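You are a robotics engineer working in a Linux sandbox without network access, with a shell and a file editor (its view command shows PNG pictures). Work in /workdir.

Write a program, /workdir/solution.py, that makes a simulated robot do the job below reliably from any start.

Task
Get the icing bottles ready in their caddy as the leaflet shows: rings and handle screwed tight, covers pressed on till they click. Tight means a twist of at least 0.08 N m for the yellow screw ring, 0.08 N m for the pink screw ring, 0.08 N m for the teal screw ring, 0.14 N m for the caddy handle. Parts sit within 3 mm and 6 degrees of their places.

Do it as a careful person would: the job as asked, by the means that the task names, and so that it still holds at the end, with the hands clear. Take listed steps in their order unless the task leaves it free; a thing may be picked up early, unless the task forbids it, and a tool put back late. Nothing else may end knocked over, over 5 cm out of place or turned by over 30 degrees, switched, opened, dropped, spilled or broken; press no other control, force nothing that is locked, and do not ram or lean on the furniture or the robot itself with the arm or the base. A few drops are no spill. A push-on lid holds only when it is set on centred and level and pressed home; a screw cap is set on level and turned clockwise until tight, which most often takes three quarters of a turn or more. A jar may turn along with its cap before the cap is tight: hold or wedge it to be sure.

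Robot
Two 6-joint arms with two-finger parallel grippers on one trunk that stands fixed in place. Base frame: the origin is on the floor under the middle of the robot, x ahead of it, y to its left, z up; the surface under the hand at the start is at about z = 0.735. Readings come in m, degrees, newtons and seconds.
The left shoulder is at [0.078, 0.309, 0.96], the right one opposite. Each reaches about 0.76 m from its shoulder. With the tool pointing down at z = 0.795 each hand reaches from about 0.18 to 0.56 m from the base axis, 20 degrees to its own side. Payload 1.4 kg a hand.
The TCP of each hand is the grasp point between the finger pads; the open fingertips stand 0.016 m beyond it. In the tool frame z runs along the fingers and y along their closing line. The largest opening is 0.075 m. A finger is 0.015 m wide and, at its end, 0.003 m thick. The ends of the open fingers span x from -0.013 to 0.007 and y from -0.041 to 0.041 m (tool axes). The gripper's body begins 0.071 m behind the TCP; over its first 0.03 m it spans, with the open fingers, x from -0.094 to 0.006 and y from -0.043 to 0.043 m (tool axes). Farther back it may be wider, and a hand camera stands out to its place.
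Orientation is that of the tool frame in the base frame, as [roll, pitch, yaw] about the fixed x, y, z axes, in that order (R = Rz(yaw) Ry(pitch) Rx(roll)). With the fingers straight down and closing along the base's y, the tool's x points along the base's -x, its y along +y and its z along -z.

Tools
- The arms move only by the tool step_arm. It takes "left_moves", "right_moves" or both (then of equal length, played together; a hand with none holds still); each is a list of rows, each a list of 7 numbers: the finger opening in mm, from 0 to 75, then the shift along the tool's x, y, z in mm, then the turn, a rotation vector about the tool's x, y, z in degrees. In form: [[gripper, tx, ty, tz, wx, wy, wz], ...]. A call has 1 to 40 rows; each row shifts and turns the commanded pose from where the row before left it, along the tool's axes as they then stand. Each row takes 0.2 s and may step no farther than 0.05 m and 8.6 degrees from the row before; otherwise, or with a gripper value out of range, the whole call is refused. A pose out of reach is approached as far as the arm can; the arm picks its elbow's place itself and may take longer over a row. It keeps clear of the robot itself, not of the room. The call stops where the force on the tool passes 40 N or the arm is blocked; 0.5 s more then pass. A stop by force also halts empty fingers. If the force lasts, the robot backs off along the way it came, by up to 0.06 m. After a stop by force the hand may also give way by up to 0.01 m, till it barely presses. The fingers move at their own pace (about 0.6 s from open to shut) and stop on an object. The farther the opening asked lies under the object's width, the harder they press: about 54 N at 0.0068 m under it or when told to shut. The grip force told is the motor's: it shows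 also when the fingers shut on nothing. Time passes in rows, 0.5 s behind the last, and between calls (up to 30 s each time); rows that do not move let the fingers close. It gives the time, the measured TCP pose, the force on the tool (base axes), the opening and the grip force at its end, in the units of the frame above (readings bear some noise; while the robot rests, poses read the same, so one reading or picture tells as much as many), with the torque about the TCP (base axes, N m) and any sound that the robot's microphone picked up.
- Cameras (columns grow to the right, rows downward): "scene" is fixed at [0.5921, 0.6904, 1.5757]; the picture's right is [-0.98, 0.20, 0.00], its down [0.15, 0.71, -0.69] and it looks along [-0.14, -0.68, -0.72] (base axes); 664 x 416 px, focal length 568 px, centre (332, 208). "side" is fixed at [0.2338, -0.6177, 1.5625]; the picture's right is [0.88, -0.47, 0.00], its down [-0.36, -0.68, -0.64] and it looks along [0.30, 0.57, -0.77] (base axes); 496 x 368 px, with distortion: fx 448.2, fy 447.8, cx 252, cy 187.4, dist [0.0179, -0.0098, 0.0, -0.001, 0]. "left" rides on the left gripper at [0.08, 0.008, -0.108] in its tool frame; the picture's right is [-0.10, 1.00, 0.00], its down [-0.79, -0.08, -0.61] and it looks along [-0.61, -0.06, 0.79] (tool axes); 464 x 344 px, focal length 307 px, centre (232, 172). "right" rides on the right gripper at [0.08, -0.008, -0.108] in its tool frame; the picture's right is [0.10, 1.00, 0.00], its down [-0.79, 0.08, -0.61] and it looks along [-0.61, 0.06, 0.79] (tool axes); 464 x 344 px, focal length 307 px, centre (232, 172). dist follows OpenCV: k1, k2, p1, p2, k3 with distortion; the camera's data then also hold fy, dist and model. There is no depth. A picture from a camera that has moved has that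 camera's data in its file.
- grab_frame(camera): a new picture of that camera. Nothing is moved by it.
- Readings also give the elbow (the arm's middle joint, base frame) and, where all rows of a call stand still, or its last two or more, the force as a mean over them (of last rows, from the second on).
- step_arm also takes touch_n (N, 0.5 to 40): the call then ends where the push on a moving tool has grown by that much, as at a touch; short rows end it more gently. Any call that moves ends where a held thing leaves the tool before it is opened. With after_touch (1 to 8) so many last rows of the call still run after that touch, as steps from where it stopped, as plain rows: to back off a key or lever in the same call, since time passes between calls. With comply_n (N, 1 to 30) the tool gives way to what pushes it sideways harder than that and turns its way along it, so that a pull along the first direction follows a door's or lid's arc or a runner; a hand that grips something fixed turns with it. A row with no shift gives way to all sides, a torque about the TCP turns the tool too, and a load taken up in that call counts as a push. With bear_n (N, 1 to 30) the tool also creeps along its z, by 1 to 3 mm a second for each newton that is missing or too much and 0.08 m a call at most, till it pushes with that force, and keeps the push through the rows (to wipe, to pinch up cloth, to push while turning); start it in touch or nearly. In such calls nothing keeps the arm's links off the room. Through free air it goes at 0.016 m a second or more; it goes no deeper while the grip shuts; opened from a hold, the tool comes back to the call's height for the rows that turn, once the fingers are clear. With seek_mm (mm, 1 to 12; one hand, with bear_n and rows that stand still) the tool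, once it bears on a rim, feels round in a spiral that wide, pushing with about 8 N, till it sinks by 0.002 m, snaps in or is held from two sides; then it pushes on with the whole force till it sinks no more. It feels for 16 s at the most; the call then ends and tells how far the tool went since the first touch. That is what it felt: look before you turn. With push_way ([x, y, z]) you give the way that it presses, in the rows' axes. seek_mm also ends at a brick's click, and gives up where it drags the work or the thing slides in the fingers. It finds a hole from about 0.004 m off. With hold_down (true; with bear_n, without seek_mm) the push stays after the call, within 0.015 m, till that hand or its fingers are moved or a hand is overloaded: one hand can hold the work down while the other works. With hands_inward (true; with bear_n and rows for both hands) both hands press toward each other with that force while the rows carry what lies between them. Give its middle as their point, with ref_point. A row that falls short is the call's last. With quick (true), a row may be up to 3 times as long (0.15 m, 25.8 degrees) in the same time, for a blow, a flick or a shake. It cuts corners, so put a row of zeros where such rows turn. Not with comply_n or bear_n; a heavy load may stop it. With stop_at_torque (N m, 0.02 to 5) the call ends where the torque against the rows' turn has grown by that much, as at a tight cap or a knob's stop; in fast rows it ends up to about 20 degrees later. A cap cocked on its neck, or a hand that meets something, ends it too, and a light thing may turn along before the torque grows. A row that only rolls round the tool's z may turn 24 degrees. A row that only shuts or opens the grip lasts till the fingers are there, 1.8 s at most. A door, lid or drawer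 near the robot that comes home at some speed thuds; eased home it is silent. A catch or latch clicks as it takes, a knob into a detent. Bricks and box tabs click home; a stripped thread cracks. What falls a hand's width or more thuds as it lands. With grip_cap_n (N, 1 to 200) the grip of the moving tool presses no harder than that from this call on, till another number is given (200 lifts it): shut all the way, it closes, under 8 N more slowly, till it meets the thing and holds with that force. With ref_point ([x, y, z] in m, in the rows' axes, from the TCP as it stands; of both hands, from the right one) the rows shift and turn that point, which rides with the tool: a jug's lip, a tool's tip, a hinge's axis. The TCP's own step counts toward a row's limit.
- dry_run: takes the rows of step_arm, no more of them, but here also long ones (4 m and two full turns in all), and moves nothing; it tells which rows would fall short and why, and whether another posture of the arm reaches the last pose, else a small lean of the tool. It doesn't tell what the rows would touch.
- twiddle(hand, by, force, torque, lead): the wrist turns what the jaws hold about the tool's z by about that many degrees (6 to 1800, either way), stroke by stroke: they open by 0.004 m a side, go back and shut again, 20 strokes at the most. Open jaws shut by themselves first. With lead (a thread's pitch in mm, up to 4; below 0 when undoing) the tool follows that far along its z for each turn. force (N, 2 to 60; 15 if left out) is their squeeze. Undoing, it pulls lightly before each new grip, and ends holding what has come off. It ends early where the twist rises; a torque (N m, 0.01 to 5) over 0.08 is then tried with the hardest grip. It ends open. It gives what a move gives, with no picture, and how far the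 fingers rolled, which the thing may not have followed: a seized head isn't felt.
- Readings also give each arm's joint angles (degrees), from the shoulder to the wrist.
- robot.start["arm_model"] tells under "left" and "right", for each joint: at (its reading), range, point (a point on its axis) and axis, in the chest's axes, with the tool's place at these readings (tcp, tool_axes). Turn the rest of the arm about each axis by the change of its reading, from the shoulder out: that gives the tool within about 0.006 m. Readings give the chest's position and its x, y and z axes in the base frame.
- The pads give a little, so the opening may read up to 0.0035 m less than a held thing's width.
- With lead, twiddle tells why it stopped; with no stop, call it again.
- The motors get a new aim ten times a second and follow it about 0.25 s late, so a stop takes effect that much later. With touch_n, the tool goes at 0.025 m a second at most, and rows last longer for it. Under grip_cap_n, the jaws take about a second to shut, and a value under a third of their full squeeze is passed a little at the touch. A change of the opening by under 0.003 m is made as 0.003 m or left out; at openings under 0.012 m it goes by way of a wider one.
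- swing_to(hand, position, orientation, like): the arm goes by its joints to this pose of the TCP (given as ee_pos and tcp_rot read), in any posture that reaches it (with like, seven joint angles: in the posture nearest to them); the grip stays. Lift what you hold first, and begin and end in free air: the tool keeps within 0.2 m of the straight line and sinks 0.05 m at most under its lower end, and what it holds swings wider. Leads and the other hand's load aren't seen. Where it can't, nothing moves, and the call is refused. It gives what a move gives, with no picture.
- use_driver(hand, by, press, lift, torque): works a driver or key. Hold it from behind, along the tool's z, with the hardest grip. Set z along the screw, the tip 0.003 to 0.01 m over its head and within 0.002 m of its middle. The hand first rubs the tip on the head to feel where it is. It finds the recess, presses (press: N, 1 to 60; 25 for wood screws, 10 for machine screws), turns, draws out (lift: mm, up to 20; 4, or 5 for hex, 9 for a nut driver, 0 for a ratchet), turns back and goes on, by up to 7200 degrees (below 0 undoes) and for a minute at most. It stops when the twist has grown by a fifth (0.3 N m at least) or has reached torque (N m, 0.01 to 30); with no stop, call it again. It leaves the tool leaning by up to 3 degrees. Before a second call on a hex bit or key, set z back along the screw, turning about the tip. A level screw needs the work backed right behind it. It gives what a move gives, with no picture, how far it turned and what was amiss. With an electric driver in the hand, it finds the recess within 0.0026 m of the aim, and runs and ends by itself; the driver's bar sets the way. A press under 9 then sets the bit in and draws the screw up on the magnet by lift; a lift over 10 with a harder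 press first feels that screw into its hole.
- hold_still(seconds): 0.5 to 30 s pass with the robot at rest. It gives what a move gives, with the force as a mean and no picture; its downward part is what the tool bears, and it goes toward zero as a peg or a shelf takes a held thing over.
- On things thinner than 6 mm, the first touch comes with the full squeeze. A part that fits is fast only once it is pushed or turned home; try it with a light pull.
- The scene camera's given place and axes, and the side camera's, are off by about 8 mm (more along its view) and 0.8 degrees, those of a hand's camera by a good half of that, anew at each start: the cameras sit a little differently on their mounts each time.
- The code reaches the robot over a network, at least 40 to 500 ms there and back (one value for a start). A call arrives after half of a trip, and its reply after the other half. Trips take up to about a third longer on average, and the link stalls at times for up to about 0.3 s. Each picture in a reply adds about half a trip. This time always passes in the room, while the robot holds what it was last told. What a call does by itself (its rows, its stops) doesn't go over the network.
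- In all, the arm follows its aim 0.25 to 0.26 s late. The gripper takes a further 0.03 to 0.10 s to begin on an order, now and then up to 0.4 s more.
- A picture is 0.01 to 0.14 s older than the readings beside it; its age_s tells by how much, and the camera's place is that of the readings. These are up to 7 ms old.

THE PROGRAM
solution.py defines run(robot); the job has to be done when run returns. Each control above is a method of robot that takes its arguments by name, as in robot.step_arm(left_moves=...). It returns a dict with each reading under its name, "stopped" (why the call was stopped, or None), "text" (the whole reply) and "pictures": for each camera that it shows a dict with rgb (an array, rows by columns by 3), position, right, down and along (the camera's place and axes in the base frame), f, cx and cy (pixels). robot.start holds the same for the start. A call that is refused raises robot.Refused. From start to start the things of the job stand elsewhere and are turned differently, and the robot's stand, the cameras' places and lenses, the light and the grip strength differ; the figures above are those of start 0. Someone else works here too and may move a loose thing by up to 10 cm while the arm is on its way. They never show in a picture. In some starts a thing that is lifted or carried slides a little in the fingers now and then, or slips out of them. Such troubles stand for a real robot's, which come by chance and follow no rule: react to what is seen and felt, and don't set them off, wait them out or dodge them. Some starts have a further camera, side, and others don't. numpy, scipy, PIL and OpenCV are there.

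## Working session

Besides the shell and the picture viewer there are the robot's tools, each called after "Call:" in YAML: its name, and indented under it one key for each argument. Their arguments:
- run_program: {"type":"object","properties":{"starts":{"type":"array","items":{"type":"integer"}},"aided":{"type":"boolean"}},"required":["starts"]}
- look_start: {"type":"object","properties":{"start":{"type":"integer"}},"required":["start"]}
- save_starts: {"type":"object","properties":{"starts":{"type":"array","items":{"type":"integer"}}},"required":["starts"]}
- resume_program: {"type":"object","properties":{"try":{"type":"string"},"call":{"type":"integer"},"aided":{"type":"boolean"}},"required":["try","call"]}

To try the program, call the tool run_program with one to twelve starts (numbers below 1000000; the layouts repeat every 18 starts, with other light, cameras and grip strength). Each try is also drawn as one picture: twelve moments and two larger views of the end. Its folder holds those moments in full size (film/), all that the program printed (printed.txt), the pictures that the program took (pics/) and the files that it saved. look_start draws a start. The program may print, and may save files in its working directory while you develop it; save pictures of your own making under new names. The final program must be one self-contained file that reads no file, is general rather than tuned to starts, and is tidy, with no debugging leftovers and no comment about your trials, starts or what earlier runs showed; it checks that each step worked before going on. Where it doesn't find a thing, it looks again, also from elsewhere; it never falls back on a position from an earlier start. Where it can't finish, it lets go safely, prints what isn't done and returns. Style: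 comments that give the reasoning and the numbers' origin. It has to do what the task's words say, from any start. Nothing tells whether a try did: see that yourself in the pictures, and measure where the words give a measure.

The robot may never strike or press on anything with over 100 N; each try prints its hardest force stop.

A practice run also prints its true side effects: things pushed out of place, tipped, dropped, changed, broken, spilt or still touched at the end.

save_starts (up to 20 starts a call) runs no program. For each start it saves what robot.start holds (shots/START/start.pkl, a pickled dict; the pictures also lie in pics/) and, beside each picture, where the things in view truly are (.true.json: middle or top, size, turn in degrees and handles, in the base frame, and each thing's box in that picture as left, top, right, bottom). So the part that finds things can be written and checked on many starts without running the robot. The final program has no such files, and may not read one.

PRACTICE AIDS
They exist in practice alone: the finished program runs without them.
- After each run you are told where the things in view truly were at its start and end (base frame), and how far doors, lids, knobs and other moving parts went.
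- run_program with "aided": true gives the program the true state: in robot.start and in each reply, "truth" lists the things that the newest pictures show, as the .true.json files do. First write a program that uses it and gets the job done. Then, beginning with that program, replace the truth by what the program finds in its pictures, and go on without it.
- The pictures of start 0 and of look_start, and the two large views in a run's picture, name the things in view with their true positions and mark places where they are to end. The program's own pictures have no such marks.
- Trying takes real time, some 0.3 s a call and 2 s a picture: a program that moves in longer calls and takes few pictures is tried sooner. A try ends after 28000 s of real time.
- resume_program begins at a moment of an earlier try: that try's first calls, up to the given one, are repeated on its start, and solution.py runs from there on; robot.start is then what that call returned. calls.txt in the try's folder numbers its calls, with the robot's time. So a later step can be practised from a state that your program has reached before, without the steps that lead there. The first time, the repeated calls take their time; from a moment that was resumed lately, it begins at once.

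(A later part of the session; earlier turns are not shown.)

View /workdir/tmp/a.png

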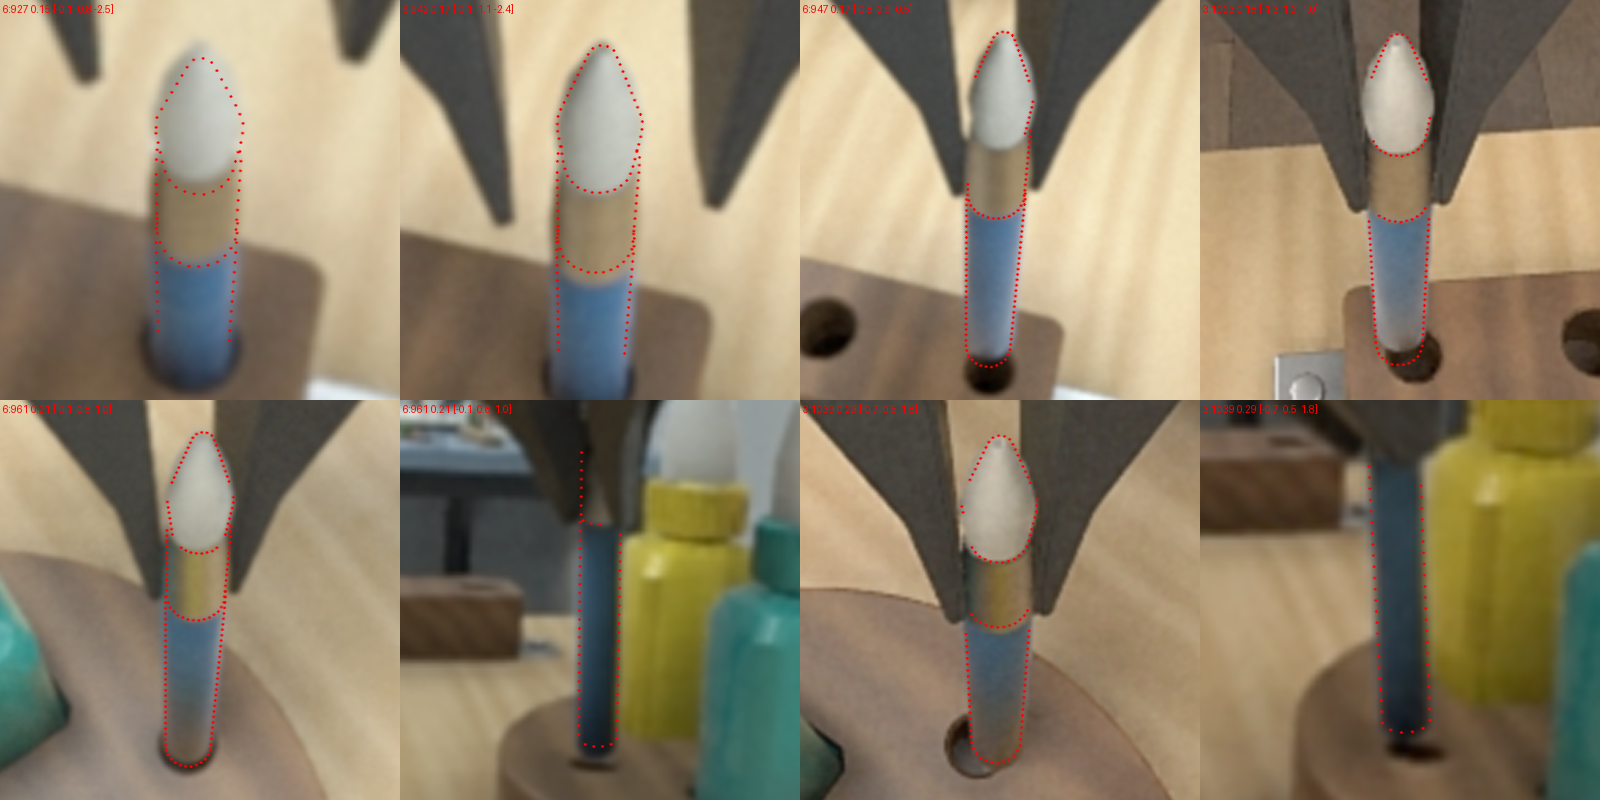

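```bash
cd /workdir; ls; wc -l src/*.py; cat mk.sh
```

```text
__pycache__
a1.py
a2.py
a3.py
a4.py
a5.py
a6.py
a7.py
a8.py
ck.py
crop.py
data
dev.py
fake.py
h1.py
h2.py
h3.py
h4.py
h5.py
mk.sh
mont.py
old
p0.py
p1.py
p2.py
p3.py
p4.py
p5.py
p6.py
p7.py
p8.py
p9.py
pics
plot.py
r1.py
r2.py
r3.py
r4.py
r5.py
r6.py
r7.py
r8.py
replay.py
runs
s1.py
s2.py
s3.py
s4.py
sh.py
shots
solution.py
src
start0
t1.py
tmp
truths.py
v1.py
zoom.py
   149 src/a_geo.py
   361 src/b_vis.py
   279 src/c_arm.py
   159 src/d_room.py
   119 src/e_parts.py
    85 src/exp3.py
    18 src/exp4.py
    10 src/exp5.py
    38 src/exp6.py
    59 src/exp7.py
    69 src/exp8.py
    90 src/f_find.py
   190 src/g_survey.py
    11 src/go.py
   196 src/h_plan.py
   391 src/i_work.py
   104 src/j_job.py
    63 src/spy.py
  2391 total
#!/bin/sh
# mk.sh [dev files...]: builds solution.py
cd /workdir; cat src/[a-z]_*.py > solution.py; for f in "$@"; do cat src/$f.py >> solution.py; done; python3 -m py_compile solution.py && wc -l solution.py
```

```bash
cd /workdir; cat src/a_geo.py src/b_vis.py src/c_arm.py
```

```text
import math
from contextlib import contextmanager

import cv2
import numpy as np
from scipy.spatial import ConvexHull
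from scipy.spatial.transform import Rotation

MM = 0.001
DEG = math.pi / 180
TABLE_Z = 0.735
UP = np.array([0.0, 0.0, 1.0])
X, Y, Z = 0, 1, 2


# ---------------------------------------------------------------- poses (4x4, also in stacks)

def unit(v):
    return np.asarray(v, float) / np.linalg.norm(v, axis=-1, keepdims=True)


def norm(v):
    return np.linalg.norm(v, axis=-1)


def wrap(angle, period=2 * math.pi):
    return (angle + period / 2) % period - period / 2


def shift(x=0, y=0, z=0):
    T = np.zeros(np.broadcast(x, y, z).shape + (4, 4)) + np.eye(4)
    T[..., X, 3], T[..., Y, 3], T[..., Z, 3] = x, y, z
    return T


def turn(axis, angle):
    T = np.zeros(np.shape(angle) + (4, 4)) + np.eye(4)
    i, j = (axis + 1) % 3, (axis + 2) % 3
    T[..., i, i] = T[..., j, j] = np.cos(angle)
    T[..., j, i] = np.sin(angle)
    T[..., i, j] = -T[..., j, i]
    return T


def nudge(step):
    """The pose for a shift and a rotation vector."""
    T = shift(*step[:3])
    T[:3, :3] = cv2.Rodrigues(np.asarray(step[3:], float))[0]
    return T


def step_of(T):
    """The shift and the rotation vector of a pose."""
    return np.concatenate([T[..., :3, 3], Rotation.from_matrix(T[..., :3, :3]).as_rotvec()], -1)


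def inv(T):
    return np.linalg.inv(T)


def apply(T, points):
    origin = T[..., :3, 3] if np.ndim(points) == 1 else T[..., None, :3, 3]
    return np.asarray(points) @ T[..., :3, :3].swapaxes(-1, -2) + origin


def grid(*axes):
    """Every combination of the given values, as one flat array per axis."""
    return [a.ravel() for a in np.meshgrid(*axes, indexing="ij")]


def bearing(v):
    return np.arctan2(v[..., Y], v[..., X])


TOOL_DOWN = turn(Y, math.pi)


def leaning(heading, lean):
    """The tool with its closing line level and its fingers leaning from straight down toward heading."""
    return turn(Z, heading) @ turn(Y, -np.asarray(lean)) @ TOOL_DOWN


# ---------------------------------------------------------------- the arms' kinematics

# Link sizes and joint ranges as robot.start["arm_model"] gives them.
UPPER, FORE, FORE_BEND = 0.264, math.hypot(0.245, 0.06), math.atan2(0.06, 0.245)
LOW = np.radians([-148, -88, 2, -88, 2, -118])
HIGH = np.radians([173, 118, 175, 88, 178, 118])
TURRET, SHOULDER, ELBOW, PITCH, SWING, ROLL = range(6)


class Chain:
    """An arm's six joints. side is 1 for the right arm and -1 for the left."""

    def __init__(self, side):
        self.side, self.base, self.zero = side, shift(0.06, -0.3 * side, 0.96), np.zeros(6)
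        self.tcp = np.array([-0.044, 0, -0.1663])

    def links(self, q):
        """The frames after each joint, and last the tool's."""
        s, q = self.side, q + self.zero
        frames = [self.base @ turn(Z, s * q[..., 0])]
        for link in (shift(0.02) @ turn(Y, q[..., 1]),
                     shift(0, 0, UPPER) @ turn(Y, q[..., 2] - math.pi / 2),
                     shift(0.245, 0, 0.06) @ turn(Y, q[..., 3] - math.pi / 2),
                     shift(0, 0, -0.074) @ turn(X, -s * (q[..., 4] - math.pi / 2)),
                     turn(Z, -s * q[..., 5]),
                     shift(*self.tcp) @ TOOL_DOWN):
            frames.append(frames[-1] @ link)
        return frames

    def fk(self, q):
        return self.links(q)[-1]

    def ik(self, T):
        """Joint angles for a tool pose, elbow up; NaN where it is out of reach."""
        T = inv(self.base) @ T
        w = apply(T, self.tcp)
        azimuth = bearing(w)
        M = turn(Z, -azimuth) @ T @ TOOL_DOWN
        pitch = np.arctan2(M[..., 0, 2], M[..., 2, 2])
        swing = -np.arcsin(np.clip(M[..., 1, 2], -1, 1))
        roll = np.arctan2(M[..., 1, 0], M[..., 1, 1])
        out, up = norm(w[..., :2]) - 0.02 + 0.074 * np.sin(pitch), w[..., Z] + 0.074 * np.cos(pitch)
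        c = (out ** 2 + up ** 2 - UPPER ** 2 - FORE ** 2) / (2 * UPPER * FORE)
        bend = np.arccos(np.where(np.abs(c) <= 1, c, np.nan))
        shoulder = np.arctan2(out, up) - np.arctan2(FORE * np.sin(bend), UPPER + FORE * np.cos(bend))
        elbow, s = bend + FORE_BEND, self.side
        q = [s * azimuth, shoulder, elbow, math.pi + pitch - shoulder - elbow, math.pi / 2 - s * swing, -s * roll]
        return np.stack(q, -1) - self.zero

    def twists(self, q):
        """Motion of the tool per radian of each joint: rows 0-2 the shift at the origin, rows 3-5 the turn."""
        frames, s = self.links(q), self.side
        axes = np.array([k * f[:3, i] for f, i, k in zip(frames, (Z, Y, Y, Y, X, Z), (s, 1, 1, 1, -s, -s))])
        return np.vstack([np.cross([f[:3, 3] for f in frames[:6]], axes).T, axes.T])

    def jacobian(self, q, point):
        """Shift of a point that rides on the tool (rows 0-2) and turn (rows 3-5), per radian of each joint."""
        twists = self.twists(q)
        return np.vstack([twists[:3] + np.cross(twists[3:].T, point).T, twists[3:]])


def joint_room(q):
    """How far the nearest joint is from its limit, or the elbow from straight (rad); below 0 if out of reach."""
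    room = np.minimum(np.minimum(q - LOW, HIGH - q).min(-1), (q[..., ELBOW] - FORE_BEND - 8 * DEG) / 2)
    return np.nan_to_num(room, nan=-1.0)


# ---------------------------------------------------------------- shapes, frames and fitting them to pictures

class Piece:
    """A bit of a part (corners in mm): a convex solid, a flat rim that faces one way, or an open line.

    look tells what lies inside its outline: "any", "dark" (darker than outside), a colour, or None if it only hides.
    """

    def __init__(self, corners, look, facing=None, line=False):
        self.corners, self.look, self.facing, self.line = np.asarray(corners, float) * MM, look, facing, line
        self.middle = self.corners.mean(0)
        self.radius = norm(self.corners - self.middle).max()
        solid = facing is None and not line
        self.planes = np.unique(ConvexHull(self.corners).equations.round(5), axis=0) if solid else None


def lathe(profile, n=32, at=(0, 0)):
    angles = np.arange(n) * 2 * math.pi / n
    return [(at[0] + r * math.cos(a), at[1] + r * math.sin(a), z) for r, z in profile for a in angles]


def octagons(profile, at=(0, 0)):
    return [(at[0] + sx * a, at[1] + sy * b, z) for half, cut, z in profile for sx in (-1, 1) for sy in (-1, 1)
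            for a, b in ((half, half - cut), (half - cut, half))]


def twists_of(T):
    R = T[:3, :3]
    return np.block([[R, np.cross(T[:3, 3], R.T).T], [np.zeros((3, 3)), R]])


class Frame:
    """A pose relative to a parent, and how far it may be off."""

    def __init__(self, local, parent=None, shape=(), mm=0, deg=0):
        self.local, self.parent, self.shape = local, parent, shape
        self.expect(mm, deg)

    def expect(self, mm=0, deg=0):
        """Let fits move the frame by about so much, along and about its own axes, from where it is now."""
        self.prior = self.local
        self.sigma = np.r_[np.broadcast_to(mm, 3) * MM, np.broadcast_to(deg, 3) * DEG]

    @property
    def T(self):
        return self.local if self.parent is None else self.parent.T @ self.local

    def unknowns(self):
        """What can move this frame, each with the motion (shift at the origin, turn) that its six numbers give."""
        return (self.parent.unknowns() if self.parent else []) + ([(self, twists_of(self.T))] if self.sigma.any() else [])

    def offset(self):
        return step_of(inv(self.prior) @ self.local)

    def correct(self, step):
        self.local = self.local @ nudge(step)


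@contextmanager
def held_fast(frames):
    """Keep fits from moving these frames for a while."""
    saved = [(frame, frame.sigma) for frame in frames]
    for frame, _ in saved:
        frame.sigma = np.zeros(6)
    try:
        yield
    finally:
        for frame, sigma in saved:
            frame.sigma = sigma


class Rider:
    """A frame as it rode on its parent at one moment; all riders of a frame share its relative pose."""

    def __init__(self, frame, parent):
        self.frame, self.parent, self.shape = frame, parent, frame.shape

    @property
    def T(self):
        return self.parent.T @ self.frame.local

    def unknowns(self):
        return self.parent.unknowns() + ([(self.frame, twists_of(self.T))] if self.frame.sigma.any() else [])


class TrueChain(Chain):
    """An arm as it truly stands: each joint is some degrees off its reading, by an amount that fits can find.

    Pictures of known places show the tool's position to be read rightly in one posture, with the hand pointing down
    ahead of the shoulder, whatever these amounts are. So they come with a shift of the whole arm that cancels them there.
    """

    def __init__(self, side):
        super().__init__(side)
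        self.plain, self.sigma = Chain(side), np.zeros(6)
        self.tcp = self.tcp + (0, 0, 2.7 * MM)
        self.stand = self.base @ nudge([1.3 * MM, 0, -1.6 * MM, -0.12 * DEG * side, -0.87 * DEG, 0])
        self.gauge = shift(0.393, -0.291 * side, 0.97) @ TOOL_DOWN
        self.gauge_q = self.plain.ik(self.gauge)
        self.correct(np.zeros(6))

    def offset(self):
        return self.zero

    def correct(self, step):
        self.zero = self.zero + step
        error = self.plain.fk(self.gauge_q + self.zero)[:3, 3] - self.gauge[:3, 3]
        self.base = shift(*-error) @ self.stand
        self.base_shift = -self.plain.jacobian(self.gauge_q, self.gauge[:3, 3]) * np.repeat([1, 0], 3)[:, None]


class Posture:
    """The tool's pose at given joint angles; it can be a frame's parent."""

    def __init__(self, chain, q):
        self.chain, self.q, self.zero = chain, q, None

    @property
    def T(self):
        if self.zero is not self.chain.zero:
            self.zero, self.tool = self.chain.zero, self.chain.fk(self.q)
        return self.tool

    def unknowns(self):
        return [(self.chain, self.chain.twists(self.q) + self.chain.base_shift)] if self.chain.sigma.any() else []


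# Colours are told by a = ln(red/green), b = ln(green/blue), by how red a wood is (a - 0.71 b) and by ln(brightness), once
# the picture is balanced so that the table reads TABLE_COLOUR. The ranges enclose pixels sampled from each material.
TABLE_COLOUR = np.array([200.0, 165.0, 115.0])
ANY = (-9, 9)
COLOURS = {
    "table": ((0.06, 0.3), (0.235, 0.5), (-0.15, -0.005), (4.6, 9)),
    "brown": ((0.15, 0.45), (0.16, 0.5), (0, 0.2), (3.4, 5.35)),
    "yellow": ((-0.05, 0.32), (0.6, 9), ANY, (4, 9)),
    "pink": ((0.28, 9), (-0.2, 0.19), (0.2, 9), (4.3, 9)),
    "teal": ((-9, -0.25), (-0.02, 0.4), ANY, (3.6, 9)),
    "blue": ((-9, -0.12), (-0.6, -0.06), ANY, (3.4, 9)),
    "white": ((-0.08, 0.11), (-0.08, 0.19), ANY, (4.75, 9)),
    "grey": ((-0.1, 0.2), (-0.12, 0.255), ANY, (4.1, 9)),
}


def ramp(value, low, high):
    return np.clip((value - low) / (high - low), 0, 1)


def tones(rgb):
    red, green, blue = np.moveaxis(np.log(rgb + 8), -1, 0)
    return red - green, green - blue, red - 1.71 * green + 0.71 * blue, np.maximum(np.maximum(red, green), blue)


def likeness(tone, look):
    like = 1.0
    for value, (low, high), soft in zip(tone, COLOURS[look], (0.03, 0.03, 0.02, 0.12)):
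        like = like * ramp(np.minimum(value - low, high - value), -soft, soft)
    return like


def white_balance(pictures):
    """The gains that give the table, the commonest bright orange in the pictures, its known hue."""
    rgb = np.vstack([pic.rgb[::4, ::4].reshape(-1, 3) for pic in pictures]).astype(np.float32)
    a, b, _, bright = tones(rgb)
    wood = (np.abs(a - 0.18) < 0.13) & (np.abs(b - 0.35) < 0.14) & (bright > 5.05) & (rgb.max(1) < 250)
    gain = TABLE_COLOUR / np.median(rgb[wood], 0) if wood.sum() > 500 else np.ones(3)
    return gain / gain.mean()


class Picture:
    def __init__(self, data, frame, hiders=(), gain=(1, 1, 1)):
        self.frame, self.hiders, self.gain, self.maps = frame, list(hiders), np.float32(gain), {}
        self.f = data["f"]
        self.centre = np.array([data["cx"], data["cy"]]) - 0.5
        self.rgb = cv2.GaussianBlur(np.asarray(data["rgb"], np.uint8), (0, 0), 0.6)
        self.size = np.array(self.rgb.shape[1::-1])

    def map(self, look):
        """For each pixel, 0 to 255: how much it is of a colour, an "edge", or a dark "spot"."""
        if look not in self.maps:
            rgb = self.rgb * self.gain
            shade = np.log(rgb.mean(2) + 25)
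            if look == "edge":
                like = ramp(np.hypot(*np.gradient(cv2.GaussianBlur(shade, (0, 0), 1.0))), 0.015, 0.09)
            elif look == "spot":
                like = ramp(cv2.morphologyEx(shade, cv2.MORPH_BLACKHAT, np.ones((11, 11))), 0.12, 0.36)
            else:
                like = likeness(tones(cv2.GaussianBlur(rgb, (0, 0), 0.6)), look)
            self.maps[look] = (255 * like).astype(np.uint8)
        return self.maps[look]

    @property
    def eye(self):
        return self.frame.T[:3, 3]

    def project(self, points):
        Q = apply(inv(self.frame.T), points)
        return Q[..., :2] / np.maximum(Q[..., 2:], MM) * self.f + self.centre, Q[..., 2]

    def ray(self, uv):
        xy = (np.asarray(uv, float) - self.centre) / self.f
        return np.concatenate([xy, np.ones(xy.shape[:-1] + (1,))], -1) @ self.frame.T[:3, :3].T

    def on_level(self, uv, z):
        way = self.ray(uv)
        return self.eye + way * ((z - self.eye[Z]) / way[..., Z:])

    def sample(self, uv):
        return pick(self.rgb, uv) * self.gain


def pick(image, uv):
    """The image's values at any array of places. OpenCV takes them in rows of limited length."""
    flat = uv.reshape(-1, 2).astype(np.float32)
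    rows = np.pad(flat, ((0, -len(flat) % 256 or 256), (0, 0))).reshape(-1, 256, 2)
    values = cv2.remap(image, rows, None, cv2.INTER_LINEAR, borderMode=cv2.BORDER_REPLICATE)
    return values.reshape((-1,) + image.shape[2:])[:len(flat)].reshape(uv.shape[:-1] + image.shape[2:]).astype(np.float32)


def hidden_by(piece, eye, points, grow):
    """Which of the sight lines from the eye to the points (in the piece's frame) pass through the piece."""
    length = norm(points - eye)
    way = (points - eye) / length[:, None]
    along = np.clip(way @ (piece.middle - eye), 0, length)
    near = norm(eye + way * along[:, None] - piece.middle) < piece.radius + grow
    hidden = np.zeros(len(points), bool)
    if near.any():
        normals = piece.planes[:, :3]
        slope = way[near] @ normals.T
        cut = (grow - normals @ eye - piece.planes[:, 3]) / np.where(np.abs(slope) < 1e-9, 1e-9, slope)
        enter = np.where(slope < 0, cut, 0).max(1).clip(0)
        leave = np.where(slope >= 0, cut, np.inf).min(1)
        hidden[near] = enter < np.minimum(leave, length[near] - MM - 3 * max(grow, 0))
    return hidden


def in_sight(pic, points, others):
    """Which points lie in the picture with none of the other bodies before them."""
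    uv, depth = pic.project(points)
    keep = (depth > 0.01) & (uv > 3).all(1) & (uv < pic.size - 4).all(1)
< truncated lines 389-505 >
...igma
                for unknown, k in index.items():
                    unknown.correct(step[k:k + 6])
    return support


# ---------------------------------------------------------------- the hand

FULL_OPENING = 75 * MM
# The point between the pads (mm, tool axes) that is put on a part's axis: well inside the pads for a bottle, and
# 7 to 9 mm above the lowest corner of the fingers for things that are taken close over the table.
DEEP, SHALLOW, TIP = (-4, 0, 2), (0.5, 0, 9), (2, 0, 13)
PADS = np.multiply(SHALLOW, MM)
# A finger's outline as (x, thickness, z) in the tool's axes, mm, measured in the hand cameras' pictures.
FINGER_EDGE = [(-56.2, 2.7, -40), (-39.4, 1.55, -22), (-18, 0.1, 1.9), (-4.85, 0, 15.9), (6, 0, 16), (6, 2.8, 16),
               (6.1, 7.55, -11), (6.3, 23.25, -49)]
FINGER_TIP = [(x, t, z) for xs, thick, z in (((-5, 6), 2.8, 16), ((-29.5, 6), 7.6, -11)) for x in xs for t in (0, thick)]
FINGER_ROOT = FINGER_TIP[4:] + [(6.3, 23.5, -49), (-66, 2, -49)] + [(x, t, -72) for x in (-94, 6.3) for t in (0, 23.5)]
PALM = Piece([(x, y, z) for x in (-94, 7) for y in (-48, 48) for z in (-61, -100)], None)


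def hand_shape(opening):
    shape = [PALM]
    for s in (1, -1):
        edge, tip, root = ((np.array(points) + (0, opening / MM / 2, 0)) * (1, s, 1)
                           for points in (FINGER_EDGE[::s], FINGER_TIP, FINGER_ROOT))
        shape += [Piece(edge, "dark", line=True), Piece(tip, None), Piece(root, None)]
    return shape


def camera_mount(side):
    along = unit([-0.6093, 0.0595 * side, 0.7907])
    right = unit(np.cross(along, UP))
    T = shift(0.08, -0.008 * side, -0.108)
    T[:3, :3] = np.column_stack([right, np.cross(along, right), along])
    return T


# For keeping clear of things the hand is a set of balls (x, y, z, radius). A finger is filled row by row:
# (z, x of its back edge, thickness). The palm, wrist and camera are drawn a few mm larger than they are.
FINGER_BALLS = MM * np.array([
    (x, thick / 2, z, thick / 2)
    for z, back, thick in ((14.6, -5, 2.8), (9, -11.5, 4), (2, -18, 5.2), (-5, -24, 6.4), (-12, -30, 8), (-22, -39, 12),
                           (-35, -51, 17.5), (-49, -68, 23))
    for x in np.linspace(6 - thick / 2, back + thick / 2, math.ceil((6 - back - thick) / max(8.2, 1.2 * thick)) + 1)])
BODY_BALLS = MM * np.array(
    [(x, y, -81, 23) for x in (-74, -44, -14) for y in (-28, 0, 28)]
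    + [(x, y, z, 12) for x in (-84, -4) for y in (-38, 38) for z in (-71, -90)]
    + [(-44, 0, z, 36) for z in (-120, -155, -190)]
    + [(x, 0, -120, 14) for x in (10, 35, 60)] + [(87, y, -117, 14) for y in (-7, 7)])


def finger_balls(opening):
    return np.vstack([(FINGER_BALLS + (0, opening / 2, 0, 0)) * (1, s, 1, 1) for s in (1, -1)])


def carried(T, balls):
    points = apply(T, balls[:, :3])
    return np.concatenate([points, np.broadcast_to(balls[:, 3:], points.shape[:-1] + (1,))], -1)


def arm_balls(chain, q):
    """Balls that cover the arm from the elbow to the palm."""
    frames = chain.links(q)
    forearm = np.array([(x, 0, 0.06, 0.045) for x in (0.02, 0.08, 0.135, 0.19, 0.245)])
    wrist = np.array([(0, 0, -0.04, 0.04), (0, 0, -0.074, 0.04)])
    return np.concatenate([carried(frames[2], forearm), carried(frames[3], wrist), carried(frames[6], BODY_BALLS)], -2)


# ---------------------------------------------------------------- moving one arm

# Friction lets each joint rest anywhere within a band about its command, and a moving joint trails at the band's edge.
# The band's middle and half width, from commands set against readings: a constant part, and a part per N m of load.
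BAND_MIDDLE = np.radians([(0, -0.16, -0.12, -0.05, 0, 0), (0, -0.014, 0, 0.16, 0, 0)])
BAND = np.radians([(0.45, 0.51, 1.12, 1.13, 1.05, 0.84), (0, 0.128, 0, 0.29, 0, 0)])
STIFFNESS = np.array([80.0, 80, 80, 10, 10, 10])
# Behind the motor, whose angle is read, each link has some play and sags under its weight (rad per N m).
PLAY = np.radians([0.185, 0.08, 0.015, 0.04, 0.135, 0.08])
SAG = np.radians([0, 0.066, 0.083, 0.344, 0.14, 0])
LINK_WEIGHTS = ((1, 13.7, (0, 0, 0.13)), (2, 9.8, (0.12, 0, 0.05)), (3, 4.4, (0, 0, -0.05)), (4, 3.9, (0, 0, -0.01)),
                (5, 5.9, (-0.005, 0, -0.08)))
ROW_SHIFT, ROW_TURN = 45 * MM, 8.2 * DEG


def weight_torques(chain, q):
    frames, twists = chain.links(q), chain.twists(q)
    torque = np.zeros(6)
    for k, weight, centre in LINK_WEIGHTS:
        torque[:k + 1] += (twists.T @ np.r_[-UP, np.cross(apply(frames[k], centre), -UP)])[:k + 1] * weight
    return torque


def stretch(chain, q):
    """How far the wrist is from the arm's upright axis, in units of 0.33 m."""
    return norm((chain.links(q)[3] - chain.base)[..., :2, 3]) / 0.33


def paced(chain, path, speed=1.0):
    """One posture a row along a path, starting gently and ending slowly so that no joint coasts past its aim."""
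    frames = chain.links(path)
    steps = step_of(inv(frames[6][:-1]) @ frames[6][1:])
    joint_steps = np.abs(np.diff(path, axis=0)) / (10 * DEG)
    # A stretched arm has more inertia and swings on after a stop, so its big joints go slower.
    big = np.maximum(norm(np.diff(frames[3][:, :3, 3], axis=0)) / ROW_SHIFT, joint_steps[:, :PITCH].max(1) / 1.5)
    rows = np.max([norm(steps[:, :3]) / ROW_SHIFT, norm(steps[:, 3:]) / ROW_TURN, joint_steps.max(1),
                   big * stretch(chain, path[1:]) ** 2 * min(1, 1.5 * speed)], 0)
    run = np.r_[0, np.cumsum(rows + 1e-9)]
    for n in range(1, 400):
        k = np.arange(n)
        strides = np.minimum(0.9 * speed, np.minimum(0.3 * 2.0 ** np.minimum(k, 9), 0.04 * 2.3 ** np.minimum(k[::-1], 9)))
        if strides.sum() >= run[-1]:
            break
    at = np.cumsum(strides) / strides.sum() * run[-1]
    return np.column_stack([np.interp(at, run, joint) for joint in path.T])


class Arm:
    """One arm, steered joint by joint. q and T are the posture and the tool's pose as they truly are, not as read."""

    def __init__(self, robot, hand, side):
        self.robot, self.hand, self.side = robot, hand, side
        self.chain, self.plain = TrueChain(side), Chain(side)
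        self.camera, self.gain = Frame(camera_mount(side), mm=(3, 3, 6), deg=0.4), np.ones(3)
        self.play, self.more_lag = np.zeros(6), np.zeros((2, 6))
        self.opening, self.load, self.load_width, self.sure = FULL_OPENING, None, 0.0, False
        self.take_in(robot.start, np.eye(4))
        self.command = self.plain.fk(self.read)

    def take_in(self, reply, fix, reversal=None):
        """Note a reply. fix: what pictures added to the tool's pose. reversal: reading and play where joints last turned back."""
        self.reply, self.width = reply, reply[self.hand + "_width"]
        T = shift(*reply[self.hand + "_ee_pos"])
        T[:3, :3] = Rotation.from_euler("xyz", reply[self.hand + "_tcp_rot"], degrees=True).as_matrix()
        self.read = self.plain.ik(T)
        if reversal is not None:
            self.play = np.clip(reversal[1] - (self.read - reversal[0]), -PLAY, PLAY)
        self.q = self.read + self.play + SAG * weight_torques(self.plain, self.read)
        self.tool = Frame(fix, Posture(self.chain, self.q), hand_shape(self.width), mm=1.0, deg=0.15)
        if self.load:
            self.load.parent.parent = self.tool

    @property
    def T(self):
        return self.tool.T

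    @property
    def in_hand(self):
        return self.load.parent.local @ self.load.local

    @property
    def force(self):
        return np.array(self.reply[self.hand + "_contact_force"])

    def send(self, goals, **options):
        """Command tool poses, one a row. Rows are relative and the robot rounds them, so their rounded sum is kept."""
        rows = []
        for goal in goals:
            step = step_of(inv(self.command) @ goal)
            for left in range(max(1, math.ceil(max(norm(step[:3]) / 0.049, norm(step[3:]) / (8.5 * DEG)))), 0, -1):
                step = step_of(inv(self.command) @ goal) / left
                row = np.r_[(step[:3] / MM).round(1), (step[3:] / DEG).round(2)]
                rows.append([self.opening / MM] + row.tolist())
                self.command = self.command @ nudge(row * np.repeat([MM, DEG], 3))
        for first in range(0, len(rows), 40):
            reply = self.robot.step_arm(**{self.hand + "_moves": rows[first:first + 40]}, **options)
            self.stopped = bool(reply["stopped"]) or "out of reach" in reply["text"]
            if self.stopped:
                break
        return reply

    def finish(self, reply, reversal):
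        self.take_in(reply, self.tool.local, reversal)
        if self.stopped:
            # The robot has moved the command to about where the tool is; the next swing makes it exact again.
            self.command, self.sure = self.plain.fk(self.read), False

    def drive(self, postures, bear=0.0, learn=False, **options):
        """Go through postures, one a row, each joint commanded ahead by its lag. Returns whether nothing stopped it.

        bear is a downward force (N), for all rows or for each. With learn, what each joint ends short by is added to its lag.
        """
        q, read, play, way = self.q, self.read, self.play, np.zeros(6)
        reversal, commands = np.array([read, play]), []
        point = apply(inv(self.T), self.load.middle) if self.load else PADS
        lifts = (self.load.weight if self.load else 0) - np.broadcast_to(bear, len(postures))
        for goal, lift in zip(postures, lifts):
            # Starting or reversing a joint costs more error than a thirtieth of a degree gains.
            asked = ((goal - q) * way > 0) | (np.abs(goal - q) > 0.03 * DEG)
            new_way = np.where(asked, np.sign(goal - q), way)
            reversal = np.where(new_way != way, [read, play], reversal)
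            way, q, play = new_way, np.where(asked, goal, q), np.where(asked, -PLAY * new_way, play)
            torque = weight_torques(self.plain, q)
            read = q - SAG * torque - play
            middle = read + BAND_MIDDLE[0] + BAND_MIDDLE[1] * torque
            middle += lift * self.plain.jacobian(q, apply(self.plain.fk(q), point))[Z] / STIFFNESS
            lag = way * (BAND[0] + BAND[1] * np.abs(torque)) + ((way < 0) * self.more_lag[0] + (way > 0) * self.more_lag[1])
            commands.append(middle + lag)
        # Left at the edge of its band a joint slips on by fits, so the command ends well inside it.
        commands = np.clip(commands + [middle + 0.3 * lag] * 2, LOW + DEG, HIGH - DEG)
        commands[:, ELBOW] = np.maximum(commands[:, ELBOW], FORE_BEND + 3 * DEG)
        self.finish(self.send(self.plain.fk(commands), **options), reversal)
        if learn and not self.stopped:
            self.more_lag += np.clip(read - self.read, -0.6 * DEG, 0.6 * DEG) * np.array([way < 0, way > 0])
        return not self.stopped

    def swing(self, q):
        """Go to a posture in free air by an absolute command, after which the commanded pose is known exactly."""
        T = self.plain.fk(q)
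        orientation = Rotation.from_matrix(T[:3, :3]).as_euler("xyz", degrees=True)
        reply = self.robot.swing_to(hand=self.hand, position=T[:3, 3].tolist(), orientation=orientation.tolist(),
                                    like=np.degrees(np.insert(q, 2, 0)).tolist())
        self.command, self.sure, self.stopped = T, True, bool(reply["stopped"])
        self.finish(reply, (self.read, self.play))

    def joints_for(self, T):
        return self.chain.ik(T @ inv(self.tool.local))

    def go(self, poses, speed, **options):
        """Take the tool straight from pose to pose, or as far as the arm reaches."""
        path = [self.T]
        for T in np.reshape(poses, (-1, 4, 4)):
            step = step_of(inv(path[-1]) @ T)
            n = math.ceil(max(norm(step[:3]) / (10 * MM), norm(step[3:]) / (3 * DEG), 1))
            path += [path[-1] @ nudge(step * k / n) for k in range(1, n + 1)]
        path = self.joints_for(np.array(path))
        path = path[np.cumsum(np.isnan(path).any(1)) == 0]
        return len(path) > 1 and self.drive(paced(self.chain, path, speed), **options)

    def press(self, force):
        """Bear down on what is between the pads, gradually, and ease off again."""
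        ramp_up = np.linspace(0, force, 2 + math.ceil(force / 4))[1:]
        forces = np.r_[ramp_up, force, force, ramp_up[::-1], 0]
        return self.drive([self.q] * len(forces), forces)

    def plan_drop(self, goal, point):
        """The turn of each joint that takes a point on the tool to where the goal has it, by shoulder and wrist alone."""
        joints, q = [SHOULDER, PITCH, SWING, ROLL], self.q.copy()
        for _ in range(3):
            T = self.chain.fk(q) @ self.tool.local
            miss = np.r_[apply(goal, point) - apply(T, point), step_of(goal @ inv(T))[5]]
            q[joints] += np.linalg.solve(self.chain.jacobian(q, apply(T, point))[np.ix_([0, 1, 2, 5], joints)], miss)
        return q - self.q

    def line_up(self, goal, point, tolerance):
        """Set the wrist so that lowering the shoulder alone will take a point on the tool to its goal.

        The big joints move in jumps worth some millimetres. The wrist's land within 0.1 degree after a short run-up.
        """
        way = np.zeros(6)
        for _ in range(6):
            change = self.plan_drop(goal, point) * (np.arange(6) >= PITCH)
            lever = norm(self.chain.jacobian(self.q, apply(self.T, point))[:2].T)
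            change *= np.abs(change) * np.maximum(lever, 0.04) > tolerance
            if not change.any():
                return True
            way = np.where(way == 0, np.sign(change), way)
            back = np.where(change == 0, 0, way * np.minimum(way * change - DEG, 0))
            run_up = [back / 2, back, back] * bool(back.any())
            ease = [back + (change - back) * k for k in (0.04, 0.4, 0.75, 0.92, 1)]
            if not self.drive(self.q + np.array(run_up + ease), learn=True):
                break
        return False

    def drop(self, goal, point, **options):
        """Lower the shoulder alone until the point is level with its goal."""
        change = self.plan_drop(goal, point) * (np.arange(6) == SHOULDER)
        return self.drive(paced(self.chain, self.q + np.array([0 * change, change]), 0.1), **options)

    def settle(self):
        """Wait until the arm has stopped swinging."""
        for _ in range(4):
            before = self.T
            self.take_in(self.robot.hold_still(seconds=0.5), self.tool.local, (self.read, self.play))
            if norm((self.T - before)[:3, 3]) < 0.5 * MM:
                break

    def set_fingers(self, opening, **options):
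        self.opening = opening
        self.finish(self.send([self.command] * 3, **options), (self.read, self.play))

    def snap(self):
        data = self.robot.grab_frame(camera=self.hand)["pictures"][self.hand]
        return Picture(data, Rider(self.camera, self.tool), [self.tool], self.gain)
```

```bash
cd /workdir; sed -n 235,362p src/b_vis.py
```

```text
def in_sight(pic, points, others):
    """Which points lie in the picture with none of the other bodies before them."""
    uv, depth = pic.project(points)
    keep = (depth > 0.01) & (uv > 3).all(1) & (uv < pic.size - 4).all(1)
    camera = pic.eye
    for other in others:
        into = inv(other.T)
        eye = apply(into, camera)
        for piece in other.shape:
            if piece.planes is not None and keep.any():
                keep[keep] = ~hidden_by(piece, eye, apply(into, points[keep]), 1.2 * MM)
    return keep


def outline(pic, body, others=(), spacing=2.0):
    """Visible outline points of a body in its own frame, their outward normals in the picture, their piece numbers."""
    T = body.T
    eye = apply(inv(T), pic.eye)
    P, N, K = [np.zeros((0, 3))], [np.zeros((0, 2))], [np.zeros(0, int)]
    for k, piece in enumerate(body.shape):
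        if piece.look is None or piece.facing is not None and unit(eye - piece.middle) @ piece.facing < 0.15:
            continue
        uv, depth = pic.project(apply(T, piece.corners))
        if depth.min() < 0.01 or (uv.max(0) < 0).any() or (uv.min(0) > pic.size).any():
            continue
        if piece.line:
            a = np.arange(len(uv) - 1)
            b = a + 1
        else:
            a = cv2.convexHull(uv.astype(np.float32), returnPoints=False).ravel()
            b = np.roll(a, -1)
        edge = uv[b] - uv[a]
        length = norm(edge) + 1e-9
        run = np.r_[0, np.cumsum(length)]
        s = np.arange(spacing / 2, run[-1], max(spacing, run[-1] / 160))
        i = np.searchsorted(run, s) - 1
        t = ((s - run[i]) / length[i])[:, None]
        t = t * depth[a[i], None] / (t * depth[a[i], None] + (1 - t) * depth[b[i], None])
        points = piece.corners[a[i]] * (1 - t) + piece.corners[b[i]] * t
        seen = np.ones(len(s), bool)
        # A rim lies in its body's surface, so it is tested a little above that.
        probe = points if piece.facing is None else points + piece.facing * 1.5 * MM
        for own in body.shape:
            if own is not piece and own.planes is not None and not piece.line:
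                seen &= ~hidden_by(own, eye, probe, -0.1 * MM)
        P.append(points[seen])
        N.append((np.column_stack([edge[i, 1], -edge[i, 0]]) / length[i, None])[seen])
        K.append(np.full(seen.sum(), k))
    P, N, K = np.vstack(P), np.vstack(N), np.concatenate(K)
    keep = in_sight(pic, apply(T, P), [other for other in list(others) + pic.hiders if other is not body])
    return P[keep], N[keep], K[keep]


def edges_near(pic, body, uv, N, K, reach):
    """Along each outline normal, in half pixels: where the picture has edges, and how much each is like the part's."""
    s = np.arange(-reach - 2.5, reach + 2.6, 0.5)
    line = uv[:, None] + N[:, None] * s[None, :, None]
    across = np.column_stack([N[:, 1], -N[:, 0]])[:, None]
    colour = sum(pic.sample(line + across * k) for k in (-1, 0, 1)) / 3
    change = (colour[:, 2:] - colour[:, :-2])[:, 4:-4]
    slope = norm(change)
    contrast = slope / (colour.mean(2)[:, 5:-5] + 40)
    # Wood grain and noise stay under a contrast of about 0.07.
    weight = contrast ** 2 / (contrast ** 2 + 0.07 ** 2) * (0.7 + 0.5 * np.minimum(contrast, 0.6))
    looks = np.array([piece.look for piece in body.shape])[K]
    for look in set(looks):
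        rows = looks == look
        if look == "dark":
            weight[rows] *= change[rows].sum(2) > 0
        elif look != "any":
            like = likeness(tones(colour[rows]), look)
            weight[rows] *= 0.1 + 0.9 * np.clip(like[:, :-10] - 0.8 * like[:, 10:], 0, 1)
    before, here, after = slope[:, :-2], slope[:, 1:-1], slope[:, 2:]
    fraction = np.clip(0.5 * (before - after) / np.minimum(before - 2 * here + after, -1e-9), -1, 1)
    return s[6:-6] + 0.5 * fraction, ((here >= before) & (here > after)) * weight[:, 1:-1]


def fit(pairs, others=(), reaches=(10, 6, 3, 2)):
    """Move all uncertain frames until each (picture, body) outline lies on the picture's edges.

    Edges are looked for within each reach (pixels) in turn. Returns for each pair how well each point is borne out, 0 to 1.
    """
    index = {}
    for pic, body in pairs:
        for unknown, _ in pic.frame.unknowns() + body.unknowns():
            index.setdefault(unknown, 6 * len(index))
    sigma = np.concatenate([np.zeros(0)] + [unknown.sigma for unknown in index])
    support = [np.zeros(0)] * len(pairs)
    for reach in reaches:
        seen = []
        for i, (pic, body) in enumerate(pairs):
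            P, N, K = outline(pic, body, others)
            support[i] = np.zeros(0)
            if len(P) >= 3:
                uv = pic.project(apply(body.T, P))[0]
                seen.append((i, P, N, uv) + edges_near(pic, body, uv, N, K, reach + 1))
        for width in np.maximum(reach * np.array([0.6, 0.4, 0.3]), 0.6):
            H, pulls = np.eye(len(sigma)), np.zeros(len(sigma))
            for i, P, N, first_uv, at, score in seen:
                pic, body = pairs[i]
                points = apply(body.T, P)
                uv, depth = pic.project(points)
                miss = at - ((uv - first_uv) * N).sum(1)[:, None]
                like = score / (1 + (miss / width) ** 2) ** 2
                best = np.arange(len(like)), like.argmax(1)
                support[i] = like[best]
                rate = np.column_stack([N, -(N * (uv - pic.centre)).sum(1) / pic.f]) * (pic.f / depth)[:, None]
                rate = rate @ pic.frame.T[:3, :3].T
                rate = np.hstack([rate, np.cross(points, rate)])
                moves = np.zeros((6, len(sigma)))
                for sign, frame in ((1, body), (-1, pic.frame)):
                    for unknown, twists in frame.unknowns():
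                        moves[:, index[unknown]:index[unknown] + 6] += sign * twists
                moves *= sigma
                # Neighbouring points share their errors, so four of them count as one.
                weight = support[i] / (4 * max(0.6, width / 2) ** 2)
                H += moves.T @ (rate.T @ (rate * weight[:, None])) @ moves
                pulls += moves.T @ (rate.T @ (weight * miss[best]))
            if index:
                off = np.concatenate([unknown.offset() for unknown in index]) / np.where(sigma > 0, sigma, np.inf)
                step = np.linalg.solve(H, pulls - off) * sigma
                for unknown, k in index.items():
                    unknown.correct(step[k:k + 6])
    return support
```

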